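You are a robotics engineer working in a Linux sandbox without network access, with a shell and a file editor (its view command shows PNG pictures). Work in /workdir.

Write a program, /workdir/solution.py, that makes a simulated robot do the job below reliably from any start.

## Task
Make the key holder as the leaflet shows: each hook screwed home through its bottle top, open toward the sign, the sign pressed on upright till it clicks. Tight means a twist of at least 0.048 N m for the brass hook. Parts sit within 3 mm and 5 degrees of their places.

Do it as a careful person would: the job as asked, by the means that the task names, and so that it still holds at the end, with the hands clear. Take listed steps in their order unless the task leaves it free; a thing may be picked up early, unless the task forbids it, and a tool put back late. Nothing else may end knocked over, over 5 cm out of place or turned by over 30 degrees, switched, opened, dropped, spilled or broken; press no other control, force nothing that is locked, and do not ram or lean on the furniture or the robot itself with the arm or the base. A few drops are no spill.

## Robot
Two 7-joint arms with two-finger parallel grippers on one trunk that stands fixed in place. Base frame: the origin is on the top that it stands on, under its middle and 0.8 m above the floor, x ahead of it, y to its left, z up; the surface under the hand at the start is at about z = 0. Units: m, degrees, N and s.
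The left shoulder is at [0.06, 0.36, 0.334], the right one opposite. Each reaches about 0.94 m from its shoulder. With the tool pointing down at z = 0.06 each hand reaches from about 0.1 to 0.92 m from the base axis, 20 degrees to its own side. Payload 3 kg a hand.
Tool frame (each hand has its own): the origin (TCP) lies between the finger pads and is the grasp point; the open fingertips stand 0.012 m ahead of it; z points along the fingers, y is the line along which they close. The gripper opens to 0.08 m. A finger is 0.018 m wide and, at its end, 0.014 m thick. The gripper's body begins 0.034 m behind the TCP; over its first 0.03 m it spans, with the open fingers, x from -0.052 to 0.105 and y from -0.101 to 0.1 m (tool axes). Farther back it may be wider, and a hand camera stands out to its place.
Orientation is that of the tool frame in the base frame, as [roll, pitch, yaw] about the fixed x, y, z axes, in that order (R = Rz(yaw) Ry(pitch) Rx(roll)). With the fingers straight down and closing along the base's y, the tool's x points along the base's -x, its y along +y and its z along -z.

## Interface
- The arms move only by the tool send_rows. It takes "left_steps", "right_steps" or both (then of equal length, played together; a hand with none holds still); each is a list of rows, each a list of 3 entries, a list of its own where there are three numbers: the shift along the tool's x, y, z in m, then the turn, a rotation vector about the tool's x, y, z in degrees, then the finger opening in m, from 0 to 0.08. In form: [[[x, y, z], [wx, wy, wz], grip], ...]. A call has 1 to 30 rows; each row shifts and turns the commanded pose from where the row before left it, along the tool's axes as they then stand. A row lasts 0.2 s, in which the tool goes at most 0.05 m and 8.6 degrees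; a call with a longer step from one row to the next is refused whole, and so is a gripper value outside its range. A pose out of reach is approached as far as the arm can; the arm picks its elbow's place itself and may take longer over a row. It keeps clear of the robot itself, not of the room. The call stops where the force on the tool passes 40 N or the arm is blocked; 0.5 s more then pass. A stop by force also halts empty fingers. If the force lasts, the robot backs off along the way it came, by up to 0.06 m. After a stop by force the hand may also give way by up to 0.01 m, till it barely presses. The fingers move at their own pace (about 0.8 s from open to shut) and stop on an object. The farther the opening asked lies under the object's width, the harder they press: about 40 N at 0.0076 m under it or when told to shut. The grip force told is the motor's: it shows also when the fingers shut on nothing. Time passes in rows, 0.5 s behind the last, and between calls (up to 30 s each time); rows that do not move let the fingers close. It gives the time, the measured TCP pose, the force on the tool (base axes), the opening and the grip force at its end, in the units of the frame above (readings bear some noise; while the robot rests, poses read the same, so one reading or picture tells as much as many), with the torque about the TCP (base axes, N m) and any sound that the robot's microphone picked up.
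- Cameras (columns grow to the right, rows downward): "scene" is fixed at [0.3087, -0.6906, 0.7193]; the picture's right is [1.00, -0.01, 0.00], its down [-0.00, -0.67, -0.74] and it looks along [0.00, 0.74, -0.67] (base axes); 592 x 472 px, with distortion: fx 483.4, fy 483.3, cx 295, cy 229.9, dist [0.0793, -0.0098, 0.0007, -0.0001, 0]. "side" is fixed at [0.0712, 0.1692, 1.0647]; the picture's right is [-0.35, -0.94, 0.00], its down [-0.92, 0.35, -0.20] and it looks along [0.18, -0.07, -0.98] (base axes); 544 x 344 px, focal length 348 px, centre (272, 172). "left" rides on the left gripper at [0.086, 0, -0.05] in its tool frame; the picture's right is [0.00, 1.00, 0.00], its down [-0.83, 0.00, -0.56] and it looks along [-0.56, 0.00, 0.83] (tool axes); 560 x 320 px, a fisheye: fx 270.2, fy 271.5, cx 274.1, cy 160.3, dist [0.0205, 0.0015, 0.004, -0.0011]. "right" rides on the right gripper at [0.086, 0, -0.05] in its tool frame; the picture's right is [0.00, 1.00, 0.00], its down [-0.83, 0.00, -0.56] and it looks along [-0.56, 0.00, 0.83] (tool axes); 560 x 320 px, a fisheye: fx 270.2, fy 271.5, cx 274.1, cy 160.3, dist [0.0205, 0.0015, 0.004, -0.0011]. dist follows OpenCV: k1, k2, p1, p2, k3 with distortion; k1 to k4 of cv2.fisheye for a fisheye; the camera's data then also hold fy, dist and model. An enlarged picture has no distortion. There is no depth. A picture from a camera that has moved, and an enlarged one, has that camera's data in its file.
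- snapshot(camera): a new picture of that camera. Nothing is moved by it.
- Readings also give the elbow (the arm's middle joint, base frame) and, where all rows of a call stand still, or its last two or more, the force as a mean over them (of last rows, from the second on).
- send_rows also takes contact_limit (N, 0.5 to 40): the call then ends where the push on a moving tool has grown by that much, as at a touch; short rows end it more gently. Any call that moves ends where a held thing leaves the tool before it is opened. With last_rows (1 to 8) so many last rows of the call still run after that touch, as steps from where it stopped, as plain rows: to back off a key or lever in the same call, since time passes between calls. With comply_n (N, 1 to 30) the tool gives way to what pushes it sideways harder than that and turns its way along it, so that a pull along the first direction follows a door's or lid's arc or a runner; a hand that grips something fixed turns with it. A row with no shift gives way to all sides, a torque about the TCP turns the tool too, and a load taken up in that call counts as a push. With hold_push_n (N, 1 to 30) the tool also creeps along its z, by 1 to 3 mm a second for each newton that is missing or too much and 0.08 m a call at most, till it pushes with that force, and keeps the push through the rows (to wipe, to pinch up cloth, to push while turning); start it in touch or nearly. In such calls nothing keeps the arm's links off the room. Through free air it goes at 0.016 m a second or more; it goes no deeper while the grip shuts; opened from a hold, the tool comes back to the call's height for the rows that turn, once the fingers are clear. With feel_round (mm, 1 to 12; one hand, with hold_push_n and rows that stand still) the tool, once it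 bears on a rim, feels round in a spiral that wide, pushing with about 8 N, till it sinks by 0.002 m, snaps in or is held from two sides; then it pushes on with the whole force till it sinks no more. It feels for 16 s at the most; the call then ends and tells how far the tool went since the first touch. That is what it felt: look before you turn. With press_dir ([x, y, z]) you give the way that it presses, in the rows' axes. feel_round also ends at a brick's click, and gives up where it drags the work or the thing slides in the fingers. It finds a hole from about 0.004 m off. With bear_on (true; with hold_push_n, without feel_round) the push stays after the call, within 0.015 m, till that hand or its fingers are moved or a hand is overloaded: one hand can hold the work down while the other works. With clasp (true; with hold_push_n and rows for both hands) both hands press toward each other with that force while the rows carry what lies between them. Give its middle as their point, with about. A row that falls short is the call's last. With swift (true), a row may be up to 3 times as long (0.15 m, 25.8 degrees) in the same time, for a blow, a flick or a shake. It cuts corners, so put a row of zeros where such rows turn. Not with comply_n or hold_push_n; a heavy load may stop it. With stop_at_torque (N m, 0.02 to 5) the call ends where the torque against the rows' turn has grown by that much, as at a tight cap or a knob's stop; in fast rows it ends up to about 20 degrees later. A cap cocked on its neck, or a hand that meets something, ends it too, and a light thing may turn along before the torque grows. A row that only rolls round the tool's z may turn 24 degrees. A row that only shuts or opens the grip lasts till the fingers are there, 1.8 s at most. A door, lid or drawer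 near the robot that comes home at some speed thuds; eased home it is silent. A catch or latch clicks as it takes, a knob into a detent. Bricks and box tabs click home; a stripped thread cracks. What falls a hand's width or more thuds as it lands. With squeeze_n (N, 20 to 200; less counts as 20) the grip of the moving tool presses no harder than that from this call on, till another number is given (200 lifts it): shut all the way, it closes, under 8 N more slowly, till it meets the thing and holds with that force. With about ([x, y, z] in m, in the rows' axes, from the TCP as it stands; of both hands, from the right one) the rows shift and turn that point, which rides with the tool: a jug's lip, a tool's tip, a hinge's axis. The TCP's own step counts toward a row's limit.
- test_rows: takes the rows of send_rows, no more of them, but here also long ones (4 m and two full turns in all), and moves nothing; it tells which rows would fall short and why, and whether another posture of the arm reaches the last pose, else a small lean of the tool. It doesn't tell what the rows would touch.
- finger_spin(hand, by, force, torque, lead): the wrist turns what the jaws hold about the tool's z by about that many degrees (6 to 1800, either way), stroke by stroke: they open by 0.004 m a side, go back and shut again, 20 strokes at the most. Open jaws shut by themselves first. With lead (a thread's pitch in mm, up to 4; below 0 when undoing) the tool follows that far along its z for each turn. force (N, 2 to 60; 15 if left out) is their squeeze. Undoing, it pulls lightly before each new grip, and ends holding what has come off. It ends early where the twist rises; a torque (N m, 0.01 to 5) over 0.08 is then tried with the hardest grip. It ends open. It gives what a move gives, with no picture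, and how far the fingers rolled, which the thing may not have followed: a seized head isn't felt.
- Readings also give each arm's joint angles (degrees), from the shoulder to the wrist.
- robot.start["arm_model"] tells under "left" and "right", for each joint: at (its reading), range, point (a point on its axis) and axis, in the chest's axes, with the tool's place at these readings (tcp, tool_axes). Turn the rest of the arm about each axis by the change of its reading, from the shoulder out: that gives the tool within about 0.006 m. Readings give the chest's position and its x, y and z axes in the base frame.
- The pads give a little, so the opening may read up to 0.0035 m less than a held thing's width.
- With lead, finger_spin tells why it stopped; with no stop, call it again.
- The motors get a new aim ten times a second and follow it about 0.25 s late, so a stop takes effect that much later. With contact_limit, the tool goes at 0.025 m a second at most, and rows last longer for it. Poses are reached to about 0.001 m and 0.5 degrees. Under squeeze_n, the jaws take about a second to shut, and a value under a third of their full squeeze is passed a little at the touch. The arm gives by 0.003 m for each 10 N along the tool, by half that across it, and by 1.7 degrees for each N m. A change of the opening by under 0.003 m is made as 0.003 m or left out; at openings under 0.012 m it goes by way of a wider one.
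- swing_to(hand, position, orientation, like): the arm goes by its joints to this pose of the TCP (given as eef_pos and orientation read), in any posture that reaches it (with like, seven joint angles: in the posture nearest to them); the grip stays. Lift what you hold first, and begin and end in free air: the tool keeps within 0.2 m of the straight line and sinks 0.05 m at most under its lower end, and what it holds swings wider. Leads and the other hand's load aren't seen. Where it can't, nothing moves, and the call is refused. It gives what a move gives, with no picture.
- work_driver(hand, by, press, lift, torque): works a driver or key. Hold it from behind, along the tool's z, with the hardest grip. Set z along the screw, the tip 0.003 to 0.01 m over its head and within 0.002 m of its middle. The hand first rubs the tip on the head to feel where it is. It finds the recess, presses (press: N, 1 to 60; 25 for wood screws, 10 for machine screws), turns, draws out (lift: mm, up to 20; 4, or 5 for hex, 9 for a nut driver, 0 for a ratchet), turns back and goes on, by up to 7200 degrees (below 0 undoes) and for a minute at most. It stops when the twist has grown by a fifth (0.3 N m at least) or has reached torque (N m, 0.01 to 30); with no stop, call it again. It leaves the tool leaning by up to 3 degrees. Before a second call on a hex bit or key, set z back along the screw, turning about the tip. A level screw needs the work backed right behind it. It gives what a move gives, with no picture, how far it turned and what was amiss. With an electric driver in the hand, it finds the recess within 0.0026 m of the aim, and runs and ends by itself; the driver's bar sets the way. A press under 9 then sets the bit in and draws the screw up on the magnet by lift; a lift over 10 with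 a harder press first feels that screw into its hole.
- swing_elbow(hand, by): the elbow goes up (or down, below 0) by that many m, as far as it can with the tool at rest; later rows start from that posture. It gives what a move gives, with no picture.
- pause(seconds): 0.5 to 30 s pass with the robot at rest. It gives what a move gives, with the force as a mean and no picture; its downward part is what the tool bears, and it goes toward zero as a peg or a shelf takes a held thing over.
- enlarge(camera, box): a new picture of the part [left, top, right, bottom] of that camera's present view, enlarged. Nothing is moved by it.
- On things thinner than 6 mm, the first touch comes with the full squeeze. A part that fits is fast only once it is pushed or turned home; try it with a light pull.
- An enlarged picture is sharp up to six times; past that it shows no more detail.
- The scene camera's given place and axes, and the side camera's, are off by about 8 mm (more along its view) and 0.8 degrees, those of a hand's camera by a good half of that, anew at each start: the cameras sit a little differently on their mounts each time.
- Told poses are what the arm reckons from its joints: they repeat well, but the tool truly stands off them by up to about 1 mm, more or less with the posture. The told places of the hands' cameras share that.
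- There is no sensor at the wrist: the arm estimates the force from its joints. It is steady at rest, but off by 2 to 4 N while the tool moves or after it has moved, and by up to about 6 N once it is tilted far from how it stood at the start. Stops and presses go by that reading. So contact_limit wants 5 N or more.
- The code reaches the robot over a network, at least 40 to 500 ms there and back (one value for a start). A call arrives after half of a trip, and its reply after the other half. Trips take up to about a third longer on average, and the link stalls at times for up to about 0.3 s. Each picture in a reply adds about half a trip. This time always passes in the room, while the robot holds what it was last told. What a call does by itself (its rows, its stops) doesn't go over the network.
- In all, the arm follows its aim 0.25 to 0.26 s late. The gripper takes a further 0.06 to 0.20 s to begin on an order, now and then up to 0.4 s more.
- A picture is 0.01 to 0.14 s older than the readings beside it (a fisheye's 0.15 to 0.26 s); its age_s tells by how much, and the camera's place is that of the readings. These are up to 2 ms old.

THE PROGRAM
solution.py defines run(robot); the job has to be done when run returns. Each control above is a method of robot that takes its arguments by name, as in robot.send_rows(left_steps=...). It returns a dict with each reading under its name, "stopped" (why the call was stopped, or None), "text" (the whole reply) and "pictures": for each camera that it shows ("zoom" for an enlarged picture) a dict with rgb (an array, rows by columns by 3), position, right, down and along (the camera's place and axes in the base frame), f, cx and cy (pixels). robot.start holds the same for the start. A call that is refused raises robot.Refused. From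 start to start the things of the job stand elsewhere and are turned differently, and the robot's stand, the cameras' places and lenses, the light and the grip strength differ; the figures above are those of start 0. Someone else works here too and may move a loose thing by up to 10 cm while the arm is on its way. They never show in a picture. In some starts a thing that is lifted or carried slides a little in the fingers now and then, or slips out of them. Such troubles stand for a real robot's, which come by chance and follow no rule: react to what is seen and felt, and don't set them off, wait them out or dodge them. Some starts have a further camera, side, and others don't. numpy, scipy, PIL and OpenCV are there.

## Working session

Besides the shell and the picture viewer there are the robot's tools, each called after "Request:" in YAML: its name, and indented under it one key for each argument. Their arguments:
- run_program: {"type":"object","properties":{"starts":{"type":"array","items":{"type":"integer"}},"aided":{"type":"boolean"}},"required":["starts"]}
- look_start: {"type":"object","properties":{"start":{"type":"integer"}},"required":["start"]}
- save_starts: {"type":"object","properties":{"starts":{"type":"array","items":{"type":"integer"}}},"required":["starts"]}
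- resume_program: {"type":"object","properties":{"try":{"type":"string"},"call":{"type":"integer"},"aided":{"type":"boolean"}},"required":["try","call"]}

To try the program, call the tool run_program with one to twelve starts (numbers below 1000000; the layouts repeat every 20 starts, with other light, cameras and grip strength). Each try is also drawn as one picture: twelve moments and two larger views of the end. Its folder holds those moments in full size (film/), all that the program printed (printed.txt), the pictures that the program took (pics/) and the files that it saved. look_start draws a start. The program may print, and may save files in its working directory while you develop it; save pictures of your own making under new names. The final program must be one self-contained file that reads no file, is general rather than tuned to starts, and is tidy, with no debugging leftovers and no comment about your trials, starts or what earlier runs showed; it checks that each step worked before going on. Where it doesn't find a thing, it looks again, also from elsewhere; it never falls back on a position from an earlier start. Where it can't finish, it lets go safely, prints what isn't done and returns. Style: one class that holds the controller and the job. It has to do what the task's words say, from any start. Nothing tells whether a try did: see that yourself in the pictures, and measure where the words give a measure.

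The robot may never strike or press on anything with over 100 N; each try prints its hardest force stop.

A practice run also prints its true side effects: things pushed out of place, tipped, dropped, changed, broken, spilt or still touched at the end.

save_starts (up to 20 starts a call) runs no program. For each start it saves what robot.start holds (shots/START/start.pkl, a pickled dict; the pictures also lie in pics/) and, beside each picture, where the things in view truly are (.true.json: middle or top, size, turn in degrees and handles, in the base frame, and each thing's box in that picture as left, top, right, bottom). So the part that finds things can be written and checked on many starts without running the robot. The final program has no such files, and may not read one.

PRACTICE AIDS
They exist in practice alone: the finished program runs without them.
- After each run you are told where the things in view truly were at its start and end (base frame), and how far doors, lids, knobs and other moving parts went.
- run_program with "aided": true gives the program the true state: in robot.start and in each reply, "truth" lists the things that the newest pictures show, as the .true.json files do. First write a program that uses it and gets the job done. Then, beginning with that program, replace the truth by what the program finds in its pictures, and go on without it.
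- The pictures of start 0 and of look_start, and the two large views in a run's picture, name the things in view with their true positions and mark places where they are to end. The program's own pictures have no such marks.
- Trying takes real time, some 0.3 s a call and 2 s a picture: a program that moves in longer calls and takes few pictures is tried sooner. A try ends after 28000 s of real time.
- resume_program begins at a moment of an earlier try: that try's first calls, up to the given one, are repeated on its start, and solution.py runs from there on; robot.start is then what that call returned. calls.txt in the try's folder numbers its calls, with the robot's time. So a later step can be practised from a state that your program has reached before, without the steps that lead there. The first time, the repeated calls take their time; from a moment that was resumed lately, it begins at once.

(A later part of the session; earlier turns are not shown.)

```bash
cd /workdir && cat src/f_hook.py; cat dev/tools.py; cat tmp/s_drop.py; cat tmp/t18.py
```

```text
    # ---- The hooks ----

    def rack_place(self, colour):
        """The frame of a hook in the rack: at the top of its loop, with x the way that it is open."""
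        return self.plaque @ self.pose((RACK_X, (2 - list(TOPS).index(colour)) * SEAT_PITCH, HOOK_RACKED))

    def hook_place(self, colour):
        """The frame of a hook that stands in its pilot hole, not yet turned."""
        return self.raised(self.seat(colour), HOOK_SET - SEAT_FLOOR)

    def hook_grip(self, hook, turn):
        """The tool's pose with the fingers either side of the top of a hook's loop."""
        return hook @ self.downward((0, 0, -0.002), turn)

    def turning_hands(self, colour):
        """For each hand that can turn a hook in a top: the cost, the hand and the turn at which its strokes begin."""
        place = self.hook_place(colour)
        ways = []
        for hand in SIDE:
            for turn in (0, 180):
                stroke = [self.hook_grip(place, turn - angle) for angle in range(-PAST_HOME, 200, 23)]
                ways.append((max(self.strain(hand, tool) for tool in stroke), hand, turn))
        return ways

    def measure_hook(self, name, grip):
        """Looks at an upright hook from over a grip, turned aside so that its opening shows. Tells if it is there."""
        guess, fine, coarse = self.parts[name], np.arange(-4.8, 4.9, 0.8), np.arange(-3, 3.1)
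        for aside, shifts, turns in ((40, fine, np.add.outer((0, 180), range(-9, 10, 3))),
                                     (65, coarse, range(0, 360, 4)), (20, coarse, range(0, 360, 4))):
            self.travel(self.raised(grip, 0.035) @ self.pose(turn=aside * UP))
            picture = self.photo(self.carry(guess, self.filled((-0.03, 0.03, -0.02, 0.02, -0.085, 0.005), 1)))
            pose = self.fit_hook(picture, guess, self.combinations(shifts, shifts, 0, 0, 0, np.ravel(turns)),
                                 (3, 3, 0.7, 1, 1, 180), sunk=True)
            if pose is not None:
                self.parts[name] = self.pose(pose[:3, 3], self.heading_of(pose) * UP)
                return True
        return False

    def take_hook(self, colour):
        """Lifts a hook out of the rack with a hand that can also turn it. Returns the turn of that hand's grip."""
        name = colour + ' hook'
        grips = [(cost, hand, self.hook_grip(self.parts[name], turn), turn)
                 for cost, hand, turn in self.turning_hands(colour)]
        way = self.first_in_reach([(cost + self.strain(hand, grip), hand, [self.raised(grip, 0.035), grip], turn)
                                   for cost, hand, grip, turn in grips])
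        if way is None:
            raise RuntimeError(f'no hand can get at the {name}')
        self.opening[self.hand] = 0.04
        if not self.measure_hook(name, way[2][1]):
            raise RuntimeError(f"the {name} doesn't show in the rack")
        hook = self.parts[name]
        grip = self.hook_grip(hook, way[3])
        self.opening[self.hand] = 0.02
        self.settle_at(self.raised(grip, 0.018))
        if self.feel_to(grip, 0.004, enough=0.0015) > 0.003:
            self.move(self.raised(grip, 0.035), 0.02)
            raise RuntimeError(f'the fingers met something at the {name}')
        self.grip_hook(name, 40)
        self.held = (name, self.between(self.measured(self.hand), hook), self.width())
        self.move(self.raised(grip, 0.04), 0.005)
        return way[3]

    def grip_hook(self, name, squeeze):
        self.set_opening(0.0, squeeze_n=squeeze)
        if not 0.002 < self.width() < 0.006:
            self.set_opening(0.04)
            self.move(self.raised(self.aim[self.hand], 0.035), 0.02)
            raise RuntimeError(f'the fingers missed the {name}')

    def measure_held_hook(self, also):
        """Finds how the hook lies in the fingers, in a picture that also shows some other points. Returns that."""
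        name, in_hand, width = self.held
        guess = self.aim[self.hand] @ in_hand
        around = self.filled((-0.03, 0.03, -0.01, 0.01, -0.105, 0.0), 1)
        picture = self.photo(np.vstack([self.carry(guess, around), also]))
        moves = self.combinations(0, 0, range(-9, 4, 3), np.arange(-1.5, 1.6, 0.5), np.arange(-18, 18.1, 0.6), 0)
        hook = self.fit_hook(picture, picture['tool'] @ in_hand, moves, (2, 0.7, 2, 1.5, 6, 1.5))
        if hook is None:
            raise RuntimeError(f"the {name} doesn't show in the fingers")
        in_hand = self.between(picture['tool'], hook)
        flat = self.pose(turn=np.degrees(np.arctan(in_hand[1, 0] / in_hand[0, 0])) * UP)
        self.held = (name, in_hand @ flat, width)
        return picture

    def stand_hook(self, place):
        """Lowers the held hook, upright, into the hole under a place. Tells whether it went in."""
        goal = place @ np.linalg.inv(self.held[1])
        self.move(self.raised(goal, 0.032), 0.02)
        self.settle_at(self.raised(goal, 0.024))
        if self.feel_to(self.raised(goal, -0.004), 0.002, enough=0.006) < 0.008:
            return True
        self.move(self.raised(goal, 0.032), 0.005, rest=1)
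        return False

    def rack_hook(self):
        """Stands the held hook in the rack again."""
        place = self.parts[self.held[0]]
        self.travel(self.raised(place, 0.04) @ np.linalg.inv(self.held[1]))
        self.measure_held_hook(place[None, :3, 3] * (1, 1, 0.3))
        if not any(self.stand_hook(place @ self.pose(nudge)) for nudge in NUDGES):
            raise RuntimeError(f"the {self.held[0]} doesn't go back into the rack")
        self.let_go(place)

    def start_hook(self, colour):
        """Sets the held hook through its top into the pilot hole, open toward the sign, and starts its thread."""
        name, place = self.held[0], self.hook_place(colour)
        aside = self.plaque @ (0, -0.033 * np.sign(self.between(self.plaque, place)[1, 3] or 1), 0.032, 0)
        for nudge in NUDGES:
            self.travel(self.pose(aside[:3]) @ place @ np.linalg.inv(self.held[1]))
            picture = self.measure_held_hook(self.carry(self.seat(colour), self.ring(0.022, TOP_HEIGHT, 8)))
            top = self.fit_top(picture, colour, self.seat(colour), 0.007, 0, (3, 3, 0.3, 1, 1, 0.01), sunk=True)
            if top is None:
                self.done.discard(colour)
                raise RuntimeError(f"the {colour} top doesn't show in its seat")
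            place[:2, 3] = self.carry(top, TOP_HEIGHT * UP)[:2]
            if self.stand_hook(place @ self.pose(nudge)):
                break
        else:
            raise RuntimeError(f"the {name} doesn't go into its hole")
        tool = self.aim[self.hand]
        self.follow([place @ self.pose(turn=-angle * UP) @ self.between(place, tool)
                     for angle in np.linspace(0, 180 + PAST_HOME, 24)[1:]])
        self.held = None
        self.parts[name] = place @ self.pose(turn=-(180 + PAST_HOME) * UP)

    def roll(self, angle):
        """Rows that roll the tool about its own axis."""
        count = int(abs(angle) // 23) + 1
        return [[[0, 0, 0], [0, 0, angle / count], self.opening[self.hand]]] * count

    def twist(self, angle):
        """Turns the gripped hook on by an angle. Tells whether it came to its stop, which forces the fingers apart.

        The torque that the arm reckons can mimic that stop, so a few degrees more are tried after each.
        """
        loose, end = self.width(), self.heading_of(self.aim[self.hand]) - angle

        def left():
            return self.wrapped(self.heading_of(self.aim[self.hand]) - end, 90)

        while left() > 1:
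            if self.send(self.roll(left()), stop_at_torque=0.3):
                self.send(self.roll(min(left(), 5)))
            if self.width() > loose + 0.7 * MM:
                return True
        return False

    def screw_home(self, name, turn):
        """Turns a started hook by half turns till it stops. Tells whether it stopped."""
        home = self.pose(self.parts[name][:3, 3], self.heading_of(self.plaque) * UP)
        end = self.hook_grip(self.raised(home, -MM), turn - 180 - PAST_HOME)
        angle = (self.heading_of(self.between(home, self.parts[name])) + PAST_HOME - 2) % 180 + 2
        self.set_opening(CLEAR_OF_LOOP)
        self.settle_at(end)
        for _ in range(HALF_TURNS + 2):
            self.opening[self.hand] = CLEAR_OF_LOOP
            still = [[0, 0, 0], [0, 0, 0]]
            self.send([still + [CLEAR_OF_LOOP]] + self.rows([end]) + self.roll(-angle) + [still + [0.016]] * 2)
            self.grip_hook(name, 20)
            if self.twist(angle):
                self.parts[name] = self.raised(home, HOOK_HOME - home[2, 3] + self.plaque[2, 3])
                return True
            angle = 180
        return False

    def fix_hook(self, name):
        """One go at screwing a hook home through its top. Tells whether it is tight and seen to face the sign."""
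        colour = name.split()[0]
        if self.near_seat(colour, self.parts[name]):
            turn = self.return_to_hook(colour)
        else:
            turn = self.take_hook(colour)
            self.start_hook(colour)
        tight = self.screw_home(name, turn)
        self.set_opening(0.04)
        self.move(self.raised(self.aim[self.hand], 0.035), 0.02)
        seen = self.measure_hook(name, self.hook_grip(self.hook_place(colour), turn - 100))
        return seen and tight and abs(self.heading_of(self.between(self.plaque, self.parts[name]))) < 4

    def return_to_hook(self, colour):
        """Brings a hand back to a hook that is started. Returns the turn at which that hand's strokes begin."""
        name, place = colour + ' hook', self.hook_place(colour)
        way = self.first_in_reach([(cost, hand, [self.raised(self.hook_grip(place, turn - 180), 0.032)], turn)
                                   for cost, hand, turn in self.turning_hands(colour)])
        if way is None:
            raise RuntimeError(f'no hand can get at the {name}')
        self.opening[self.hand] = CLEAR_OF_LOOP
        if not self.measure_hook(name, self.hook_grip(place, way[3] - 100)):
            raise RuntimeError(f"the {name} doesn't show in its top")
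        return way[3]

"""offline helpers: build, fake robot, drawing"""
import sys,glob,pickle,json,importlib.util,numpy as np,cv2,os
def build(dev=None,out='solution.py'):
    t=''.join(open(f).read() for f in sorted(glob.glob('/workdir/src/[a-z]_*.py')))
    if dev is not None: t+='\n\n'+dev+'\n'+open('/workdir/dev/wrap.py').read()
    open('/workdir/'+out,'w').write(t)
def module():
    build(out='tmp/main.py'); s=importlib.util.spec_from_file_location('main','/workdir/tmp/main.py'); m=importlib.util.module_from_spec(s); s.loader.exec_module(m); return m
class Fake:
    class Refused(Exception): pass
    def __init__(s,n=0): s.start=pickle.load(open(f'/workdir/shots/{n}/start.pkl','rb'))
    def test_rows(s,**k): return {'text':'every row is in reach'}
def draw(k,pic,pose,segs,im=None,col=(255,0,255),up=1):
    if im is None: im=cv2.resize(pic['rgb'][:,:,::-1],None,fx=up,fy=up,interpolation=cv2.INTER_CUBIC)
    for a,b in segs:
        P=k.project(pic,k.carry(pose,np.linspace(a,b,max(2,int(np.linalg.norm(b-a)/0.002)))[:-1]))
        for p in (P+0.5)*up-0.5: cv2.circle(im,tuple(int(v) for v in np.round(p*16)),16,col,-1,cv2.LINE_AA,4)
    return im
def mont(ims,cols,w,out='/workdir/tmp/a.png',labels=None,flip=True):
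    ims=[cv2.resize(i[::-1,::-1] if flip else i,(w,int(i.shape[0]*w/i.shape[1])),interpolation=cv2.INTER_AREA) for i in ims]
    H=max(i.shape[0] for i in ims); R=(len(ims)+cols-1)//cols; M=np.zeros((R*H,cols*w,3),np.uint8)
    for n,i in enumerate(ims):
        if labels: cv2.putText(i,labels[n],(3,14),0,0.45,(0,0,0),3); cv2.putText(i,labels[n],(3,14),0,0.45,(255,255,255),1)
        M[n//cols*H:n//cols*H+i.shape[0],n%cols*w:n%cols*w+w]=i
    cv2.imwrite(out,M)
def load(k,f):
    d=pickle.load(open(f,'rb')); p=dict(d['pic']); p['rgb']=cv2.imdecode(p.pop('png'),1); d['pic']=p
    k.hand=d['hand']; k.reading[k.hand+'_width']=d['width']; k.plaque=d['plaque']; k.parts=dict(d['parts']); k.held=d['held']; k.done=set(d.get('done',())); return d
def show(files,cols=4,w=420):
    m=module(); k=m.KeyHolder(Fake()); ims=[];lab=[]
    for f in files:
        d=load(k,f); p=d['pic']; r=d.get('res'); im=p['rgb'][:,:,::-1].copy()
        if r is not None:
            if d['kind']=='top': im=draw(k,p,r,k.top_outline(p,r,d['args'][4] if len(d['args'])>4 else False))
            if d['kind']=='sign': im=draw(k,p,r,k.sign_outline())
            if d['kind']=='hook': im=draw(k,p,r,k.hook_outline(p,r))
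            if d['kind']=='seat': im=draw(k,p,r,np.vstack([k.closed(k.ring(0.016,0.004)),k.closed(k.ring(0.0019,0,16))]))
        ims.append(im); lab.append(f.split('/')[-2][4:]+' '+f.split('/')[-1][:-4])
    mont(ims,cols,w,labels=lab)
if __name__=='__main__':
    dev=sys.argv[1] if len(sys.argv)>1 else None
    if len(sys.argv)>2:
        import base64,zlib
        dev='STATE=%r\n'%base64.b64encode(zlib.compress(open('/workdir/runs/%s/s%04d.pkl'%(sys.argv[2],int(sys.argv[3])),'rb').read())).decode()+dev
    build(dev)
VERBOSE=0; HOOKS=list(TOPS)
def SCRIPT(k):
    k.refusals=[]; k.blocked_grasps=[]; old=[]
    for colour,share in zip(TOPS,SHARES):
        name=colour+' hook'; k.log('== drop',colour,share); k.take_hook(colour); place=k.hook_place(colour)
        aside=k.plaque@(0,-0.033*np.sign(k.between(k.plaque,place)[1,3] or 1),0.032,0)
        goal=k.pose(aside[:3])@place@np.linalg.inv(k.held[1]); poses=k.line(k.aim[k.hand],goal,0.03)
        if share>1: poses+=k.line(goal,k.raised(place,0.028)@np.linalg.inv(k.held[1]),0.02)
        k.held=None; k.parts.pop(name); n=int(min(share,1)*len(poses))
        rows=k.rows(poses+[poses[-1]]*4)
        for r in rows[max(0,n-1):]: r[2]=0.02
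        k.opening[k.hand]=0.02; k.send(rows); hand=k.hand
        p=k.overview(hand,k.carry(k.plaque,(0.03,k.between(k.plaque,place)[1,3]*0.7,0))[:2])
        T=[t for t in k.reading['truth'] if 'hook' in t['name'] and 'centre' in t and t['tilt']>3 and all(np.linalg.norm(np.array(t['centre'])-o)>0.004 for o in old)]
        k.log('truth',[(t['centre'],t['tilt'],t['yaw']) for t in k.reading['truth'] if 'hook' in t['name']])
        if not T: continue
        t=T[0]; c=np.array(t['centre']); old.append(c); k.keep('over',p,target=t)
        k.keep('overz',k.photo(c+k.ring(0.13,0,8)),target=t)
        for heading,lean in ((180,34),(180-70*SIDE[hand],5),(180+70*SIDE[hand],5),(0,10)):
            tool=k.viewpoint(hand,c,0.22,heading,lean)
            if k.strain(hand,tool)==np.inf or k.room(tool,k.body(0.08),k.obstacles())<0.016: k.log('skip',heading); continue
            try: k.travel(tool,0.08)
            except RuntimeError as e: k.log(e); continue
            k.keep('lie',k.photo(c+k.ring(0.07,0,8)),target=t)
    k.park()
import sys,time; sys.path.insert(0,'/workdir/dev')
from tools import *
m=module(); k=m.KeyHolder(Fake()); ims=[];lab=[]
wire=k.closed(np.vstack([m.WIRE,m.HOOK_TIP]))[:-1]
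def desc(p): return np.round(k.carry(p,(0,0,-0.047))*1e3).tolist(), 'tilt %.0f'%np.degrees(np.arccos(p[2,2])), 'roll %.0f'%np.degrees(np.arcsin(p[2,0]))
for R in sys.argv[1:]:
  F=sorted(glob.glob(f'/workdir/runs/{R}/d*.pkl')); old={}
  for i,f in enumerate(F):
    if not f.endswith('_over.pkl'): continue
    d=load(k,f); k.parts.update(old); p=d['pic']; t0=time.time()
    pose,s=k.trace_hook([p],k.lying_hooks(p),5); t=d['target']
    print(f[-13:-9],'truth',t['centre'],t['tilt'],'| wide',*desc(pose),round(s,2),'%.1fs'%(time.time()-t0))
    L=k.brass_lines(p,pose[:3,3])[0]; im=np.dstack([(L*255).astype(np.uint8)]*3); ims.append(draw(k,p,pose,wire,im)[:,120:440].copy()); lab.append(f[-13:-9])
    P=[]
    for g in F[i+2:]:
        if not g.endswith('_lie.pkl'): break
        P.append(load(k,g)['pic'])
    k.parts.update(old)
    for a,b in ((0,1),(1,2),(0,2)):
        if b<len(P):
            t0=time.time(); q,s=k.trace_hook([P[a],P[b]],pose[None],10); print('    ',a,b,*desc(q),round(s,2),'%.1fs'%(time.time()-t0))
            if (a,b)==(0,1):
                fine=q
                for pic in (P[a],P[b]): ims.append(draw(k,pic,q,wire)); lab.append('')
    if len(P)<2: fine=pose; ims+= [np.dstack([(k.brass_lines(P[0],pose[:3,3])[0]*255).astype(np.uint8)]*3)]*2; lab+=['','']
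    old[f+'hook']=fine
    # negative: the same picture with this hook masked
    d=load(k,f); k.parts.update(old); pose,s=k.trace_hook([p],k.lying_hooks(p),5); print('     neg',*desc(pose),round(s,2))
mont(ims,6,250,labels=lab)
```

```bash
cd /workdir && python3 dev/tools.py && python3 -c "import ast;ast.parse(open('solution.py').read())" && cat dev/wrap.py && cat dev/ed.py && grep -l "left the fingers" runs/*/log.txt runs/*/printed.txt 2>/dev/null | sort -u
```

```text
# ---------------- dev wrapper (not part of the final file) ----------------
import pickle, time, traceback
_Base = KeyHolder
np.set_printoptions(suppress=True)
class Dev(_Base):
    n = 0
    truth = {}; told = 0
    def log(s, *a):
        t = ' '.join(['[%.0f]' % s.reading['clock']] + [str(x) for x in a])
        for x, y in (("{'stop_at_torque': 0.3}", 'T'), ("{'contact_limit': 8}", 'C'), ('array', ''), ('np.float64', ''), ('stopped in row', 'STOP')): t = t.replace(x, y)
        open('log.txt', 'a').write(t.split(' hand): the force on the tool changed')[0].split(' hand): the torque grew')[0] + '\n')
        if ('TROUBLE' in t or 'MOVED' in t) and Dev.told < 6: Dev.told += 1; print(t[:160], flush=True)
    def keep(s, kind, picture, **kw):
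        Dev.n += 1
        pic = {k: v for k, v in picture.items() if k != 'rgb'}
        pic['png'] = cv2.imencode('.png', picture['rgb'])[1]
        pickle.dump(dict(kind=kind, pic=pic, hand=s.hand, width=s.width(), plaque=s.plaque, parts=dict(s.parts), held=s.held,
                         done=set(s.done), err=s.mount_error[s.hand], truth=s.reading.get('truth'), **kw), open('d%03d_%s.pkl' % (Dev.n, kind), 'wb'))
        return Dev.n
    def true(s, name, near=None):
        key = {'sign': 'white sign'}.get(name, 'drilled %s top' % name if name in TOPS else 'hook' if 'hook' in name else name)
        c = [t for t in s.reading.get('truth') or [] if key in t['name'] and 'centre' in t]
        if near is not None: c.sort(key=lambda t: np.linalg.norm(np.array(t['centre'][:2]) - near[:2]))
        return c[0] if c else None
    def cmp(s, name, pose):
        if pose is None: return 'NONE truth %s' % ((s.true(name) or {}).get('centre'),)
        c = s.carry(pose, (0, 0, 0.006 if name in TOPS else 0.007)); t = s.true(name)
        out = '%s tilt %.1f' % (np.round(c * 1e3, 1), s.tilt_of(pose)) + (' yaw %.1f' % s.heading_of(pose) if name == 'sign' else '')
        if t: out += ' err %s ttilt %s' % (np.round((c - t['centre']) * 1e3, 1), t['tilt']) + (' tyaw %s' % t['yaw'] if name == 'sign' else '')
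        return out
    def photo(s, points=None):
        a = s.measured(s.hand); p = super().photo(points); d = np.linalg.norm((p['tool'] - a)[:3, 3])
        if d > 0.0005: s.log('  drift at photo %.1f mm' % (d * 1e3))
        return p
    def fit(s, *a, **k):
        r = super().fit(*a, **k); s.share = r[1]; return r
    def fit_top(s, picture, colour, *a, **k):
        s.share = -1; r = super().fit_top(picture, colour, *a, **k); n = s.keep('top', picture, colour=colour, args=a, kw=k, res=r)
        s.log(' #%d top' % n, colour, 'held' if s.held else '', s.cmp(colour, r), 'share %.2f' % s.share,
              ('slid %s' % np.round(s.between(a[0], r)[:3, 3] * 1e3, 1)) if s.held and r is not None else ''); return r
    def fit_seat(s, picture, colour):
        r = super().fit_seat(picture, colour); s.keep('seat', picture, colour=colour, res=r)
        s.log('  seat', None if r is None else np.round((r - s.seat(colour))[:3, 3] * 1e3, 1), 'share %.2f' % s.share); return r
    def fit_sign(s, picture, *a):
        s.share = -1; r = super().fit_sign(picture, *a); n = s.keep('sign', picture, args=a, res=r)
        s.log(' #%d sign' % n, 'held' if s.held else '', s.cmp('sign', r), 'share %.2f' % s.share); return r
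    def fit_pegs(s, picture):
        r = super().fit_pegs(picture); n = s.keep('pegs', picture, res=r)
        s.log(' #%d pegs' % n, None if r is None else (np.round((r - s.sign_place())[:3, 3] * 1e3, 1), round(s.heading_of(r), 2))); return r
    def notice(s, picture, names):
        b = dict(s.parts); s.keep('wide', picture); r = super().notice(picture, names)
        ch = [n for n in s.parts if n not in b or s.parts[n] is not b[n]]
        for n in ch: s.log('  noticed', n, s.cmp(n, s.parts[n]))
        return r
    def calibrate(s, o):
        super().calibrate(o); e = s.mount_error[s.hand]; t = s.true('plaque')
        s.log('cal', s.hand, np.round(e[:3, 3] * 1e3, 1), np.round(s.turn_of(e), 2), 'plaque', np.round(s.plaque[:3, 3] * 1e3, 1), round(s.heading_of(s.plaque), 2))
    def first_in_reach(s, options):
        s.refused = []; r = super().first_in_reach(options)
        if s.refused or r is None: s.log('  refused %d of %d' % (len(s.refused), len(options)), s.refused[:2], 'FAILED' if r is None else '')
        return r
    def reaches(s, poses):
        ok = super().reaches(poses)
        if not ok: s.refused.append('%s %s t%.0f %s' % (s.hand[0], np.round(poses[-1][:3, 3], 3), s.tilt_of(poses[-1]), np.round(s.wrist(s.hand, poses[-1]), 2)))
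        return ok
    def send(s, rows, **o):
        goal = s.aim[s.hand]
        for a, b, _ in rows: goal = goal @ s.pose(a, b)
        try: return super().send(rows, **o)
        finally:
            r = s.reading; m = s.measured(s.hand); h = s.hand
            ex = [l for l in r['text'].split('\n') if not l.startswith(('left_', 'right_', 'chest', 'clock', 'left joints', 'right joints'))]
            if VERBOSE or r['stopped'] or 'out of reach' in r['text'] or 'heard' in r['text'] or 'contact_limit' in o or 'stop_at_torque' in o:
                s.log('   ', h[0], len(rows), o or '', 'at', np.round(m[:3, 3] * 1e3, 1), 'off', np.round((m - goal)[:3, 3] * 1e3, 1), 'F', r[h + '_wrist_force'], 'w', r[h + '_width'], 'Tz', r[h + '_torque'][2], 'hd %.1f' % s.heading_of(m), ' '.join(ex)[:200])
            s.reading.pop('heard', None); s.watch()
    def attempt(s, step, *a, **k):
        s.dump(); s.log('==', step.__name__, *a, 'call', Counted.calls); r = super().attempt(step, *a, **k); s.log('== ->', r); return r
    seen = {}
    def watch(s):
        for t in s.reading.get('truth') or []:
            if 'centre' in t and ('drilled' in t['name'] or 'sign' in t['name']):
                n = t['name'].split()[1]; c = np.array(t['centre']); b = Dev.seen.get(n); Dev.seen[n] = c
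                if s.held and s.held[0] == n: Dev.seen[n] = None
                elif b is not None and np.linalg.norm(c - b) > 0.004: s.log('  MOVED', n, b, c, t['tilt'])
    def dump(s):
        st = {k: v for k, v in s.__dict__.items() if k not in ('robot', 'survey')}; st['calls'] = Counted.calls
        st['reading'] = {k: v for k, v in s.reading.items() if k not in ('pictures', 'arm_model')}
        st['lens'] = {h: {**l, 'rgb': np.zeros_like(l['rgb'])} for h, l in s.lens.items()}
        pickle.dump(st, open('s%04d.pkl' % Counted.calls, 'wb'))
    def put_down(s): s.log(' put down'); return super().put_down()
    def slide_free(s, n): s.log(' slide free', n); return super().slide_free(n)
    def search(s, n): s.log(' search', n); return super().search(n)
    def pick_up(s, n, *a):
        super().pick_up(n, *a)
        s.log(' picked', n, s.hand, 'tilt %.0f lean %.0f' % (s.tilt_of(s.aim[s.hand]), s.tilt_of(s.held[1])), 'heading %.0f' % s.heading_of(s.aim[s.hand]), 'w', s.width())
    def note(s, t):
        s.log('TROUBLE', repr(t))
        if not isinstance(t, RuntimeError): s.log(traceback.format_exc())
    def fit_hook(s, picture, guess, moves, slack, sunk=False):
        s.share = -1; r = super().fit_hook(picture, guess, moves, slack, sunk); n = s.keep('hook', picture, args=(guess, moves, slack, sunk), res=r)
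        t = s.true('x hook', guess[:3, 3]); d = None if r is None else s.between(guess, r)
        s.log(' #%d hook' % n, 'held' if s.held else '', None if r is None else (np.round(d[:3, 3] * 1e3, 1), np.round(s.turn_of(d), 1), 'tip', np.round(s.carry(r, HOOK_TIP) * 1e3, 1), 'yaw %.1f' % s.heading_of(r)), 'share %.2f' % s.share, t and (t['centre'], t['yaw'], t['tilt'])); return r
    def fix_hook(s, c):
        return super().fix_hook(c) if c.split()[0] in HOOKS else True

class Counted:
    calls = 0
    def __init__(s, robot): s.r = robot; s.start = robot.start; s.Refused = robot.Refused
    def __getattr__(s, n):
        def f(**k):
            Counted.calls += 1
            return getattr(s.r, n)(**k)
        return f

def run(robot):
    robot = Counted(robot)
    if 'STATE' in globals():
        import base64, zlib
        k = Dev.__new__(Dev); st = pickle.loads(zlib.decompress(base64.b64decode(STATE))); Counted.calls = st.pop('calls'); k.__dict__.update(st); k.robot = robot
        k.reading.update(robot.start); k.survey = lambda: True
    else:
        k = Dev(robot)
    if 'SCRIPT' in globals(): return SCRIPT(k)
    k.run()
def sub(f,a,b):
    f='/workdir/src/'+f if '/' not in f else f
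    s=open(f).read(); assert s.count(a)>=1,(f,a); open(f,'w').write(s.replace(a,b))
def part(f,a,b,new):
    """replace from marker a up to (not including) marker b"""
    f='/workdir/src/'+f if '/' not in f else f
    s=open(f).read(); i=s.index(a); j=s.index(b,i+1) if b else len(s); open(f,'w').write(s[:i]+new+s[j:])
runs/024_start41/log.txt
runs/024_start41/printed.txt
```

```bash
cd /workdir && ls runs | tail -30; cat runs/025_start40/log.txt | cut -c1-260 | tail -60
```

```text
018_start1
018_start2
018_start3
019_start0
020_start12
020_start16
020_start4
020_start6
021_start6
022_start11
022_start12
022_start16
022_start2
023_start23
023_start28
023_start31
023_start32
024_start40
024_start41
024_start45
024_start47
024_start49
024_start50
024_start51
024_start53
024_start55
024_start57
024_start58
024_start59
025_start40
[291] == drop red 1
[302]  #1 hook  (([-1. ,  0.4,  0.5]), ([0.3, 0.7, 0.1]), 'tip', ([423.4, 160.9,  11.3]), 'yaw -0.2') share 0.94 ([0.425, 0.16, 0.061], -90.0, 0)
[307]     r 5 C at [424.7 160.4 106.3] off [0.1 0.1 0.3] F [1.4, -1.1, 2.8] w 0.0198 Tz 0.09 hd -0.4 
[318] truth [([0.069, 0.085, 0.004], 92, 36.0), ([0.425, 0.085, 0.061], 0, -90.0), ([0.425, 0.01, 0.061], 0, -90.0), ([0.425, -0.065, 0.061], 0, -90.0), ([0.425, -0.14, 0.061], 0, -90.0)]
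[322] skip 250
[322] skip 110
[322] skip 0
[322] == drop orange 0.5
[327]  #5 hook  (([-0.8,  0.5,  0.6]), ([0.3, 0.7, 0.1]), 'tip', ([423.2,  86. ,  11.4]), 'yaw -0.2') share 0.94 ([0.425, 0.085, 0.061], -90.0, 0)
[332]     r 5 C at [424.3  85.4 106.4] off [-0.1 -0.   0.3] F [0.4, 0.4, 1.8] w 0.0201 Tz 0.06 hd 0.1 
[344] truth [([0.069, 0.085, 0.004], 92, 36.0), ([0.291, 0.022, 0.04], 102, -47.0), ([0.425, 0.01, 0.061], 0, -90.0), ([0.425, -0.065, 0.061], 0, -90.0), ([0.425, -0.14, 0.061], 0, -90.0)]
[349] skip 110
[353] == drop yellow 0
[356]  #11 hook  (([-0.5,  0.4,  0.6]), ([0.3, 0.7, 0.3]), 'tip', ([423.1,  10.9,  11.3]), 'yaw -0.0') share 0.95 ([0.425, 0.01, 0.061], -90.0, 0)
[361]     r 5 C at [424.2  10.5 106.1] off [-0.1  0.1 -0. ] F [1.3, 0.2, 3.6] w 0.0201 Tz 0.05 hd 0.0 
[374] truth [([0.069, 0.085, 0.004], 92, 36.0), ([0.291, 0.022, 0.04], 102, -47.0), ([0.407, -0.012, 0.033], 118, 22.0), ([0.425, -0.065, 0.061], 0, -90.0), ([0.425, -0.14, 0.061], 0, -90.0)]
[380] skip 110
[384] == drop green 0.8
[386]  #17 hook  (([0.1, 0.3, 0.5]), ([0.3, 0.7, 0.2]), 'tip', ([423.3, -64.2,  11.3]), 'yaw -0.1') share 0.94 ([0.425, -0.065, 0.061], -90.0, 0)
[391]     r 5 C at [425.3 -64.6 106.1] off [0.9 0.1 0. ] F [0.4, 0.3, 2.6] w 0.0198 Tz -0.01 hd 0.0 
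[403] truth [([0.069, 0.085, 0.004], 92, 36.0), ([0.291, 0.022, 0.04], 102, -48.0), ([0.407, -0.012, 0.033], 118, 22.0), ([0.269, 0.032, 0.034], 93, -174.0), ([0.425, -0.14, 0.061], 0, -90.0)]
[409] skip 110
[413] == drop blue 2
[424]  #23 hook  (([ 1.4,  1.2, -0.6]), ([-0.6, -0.5,  0.5]), 'tip', ([ 426.1, -139.7,   10.2]), 'yaw 0.2') share 0.88 ([0.425, -0.14, 0.061], -90.0, 0)
[429]     l 5 C at [ 425.6 -138.1  104.8] off [ 0.3  0.7 -0.2] F [-0.1, -0.5, 0.9] w 0.0201 Tz 0.06 hd -179.6 
[438] truth [([0.069, 0.085, 0.004], 92, 36.0), ([0.291, 0.022, 0.04], 102, -48.0), ([0.407, -0.012, 0.033], 118, 22.0), ([0.269, 0.032, 0.034], 93, -174.0), ([0.238, -0.179, 0.027], 111, 36.0)]
[443] skip 250
```

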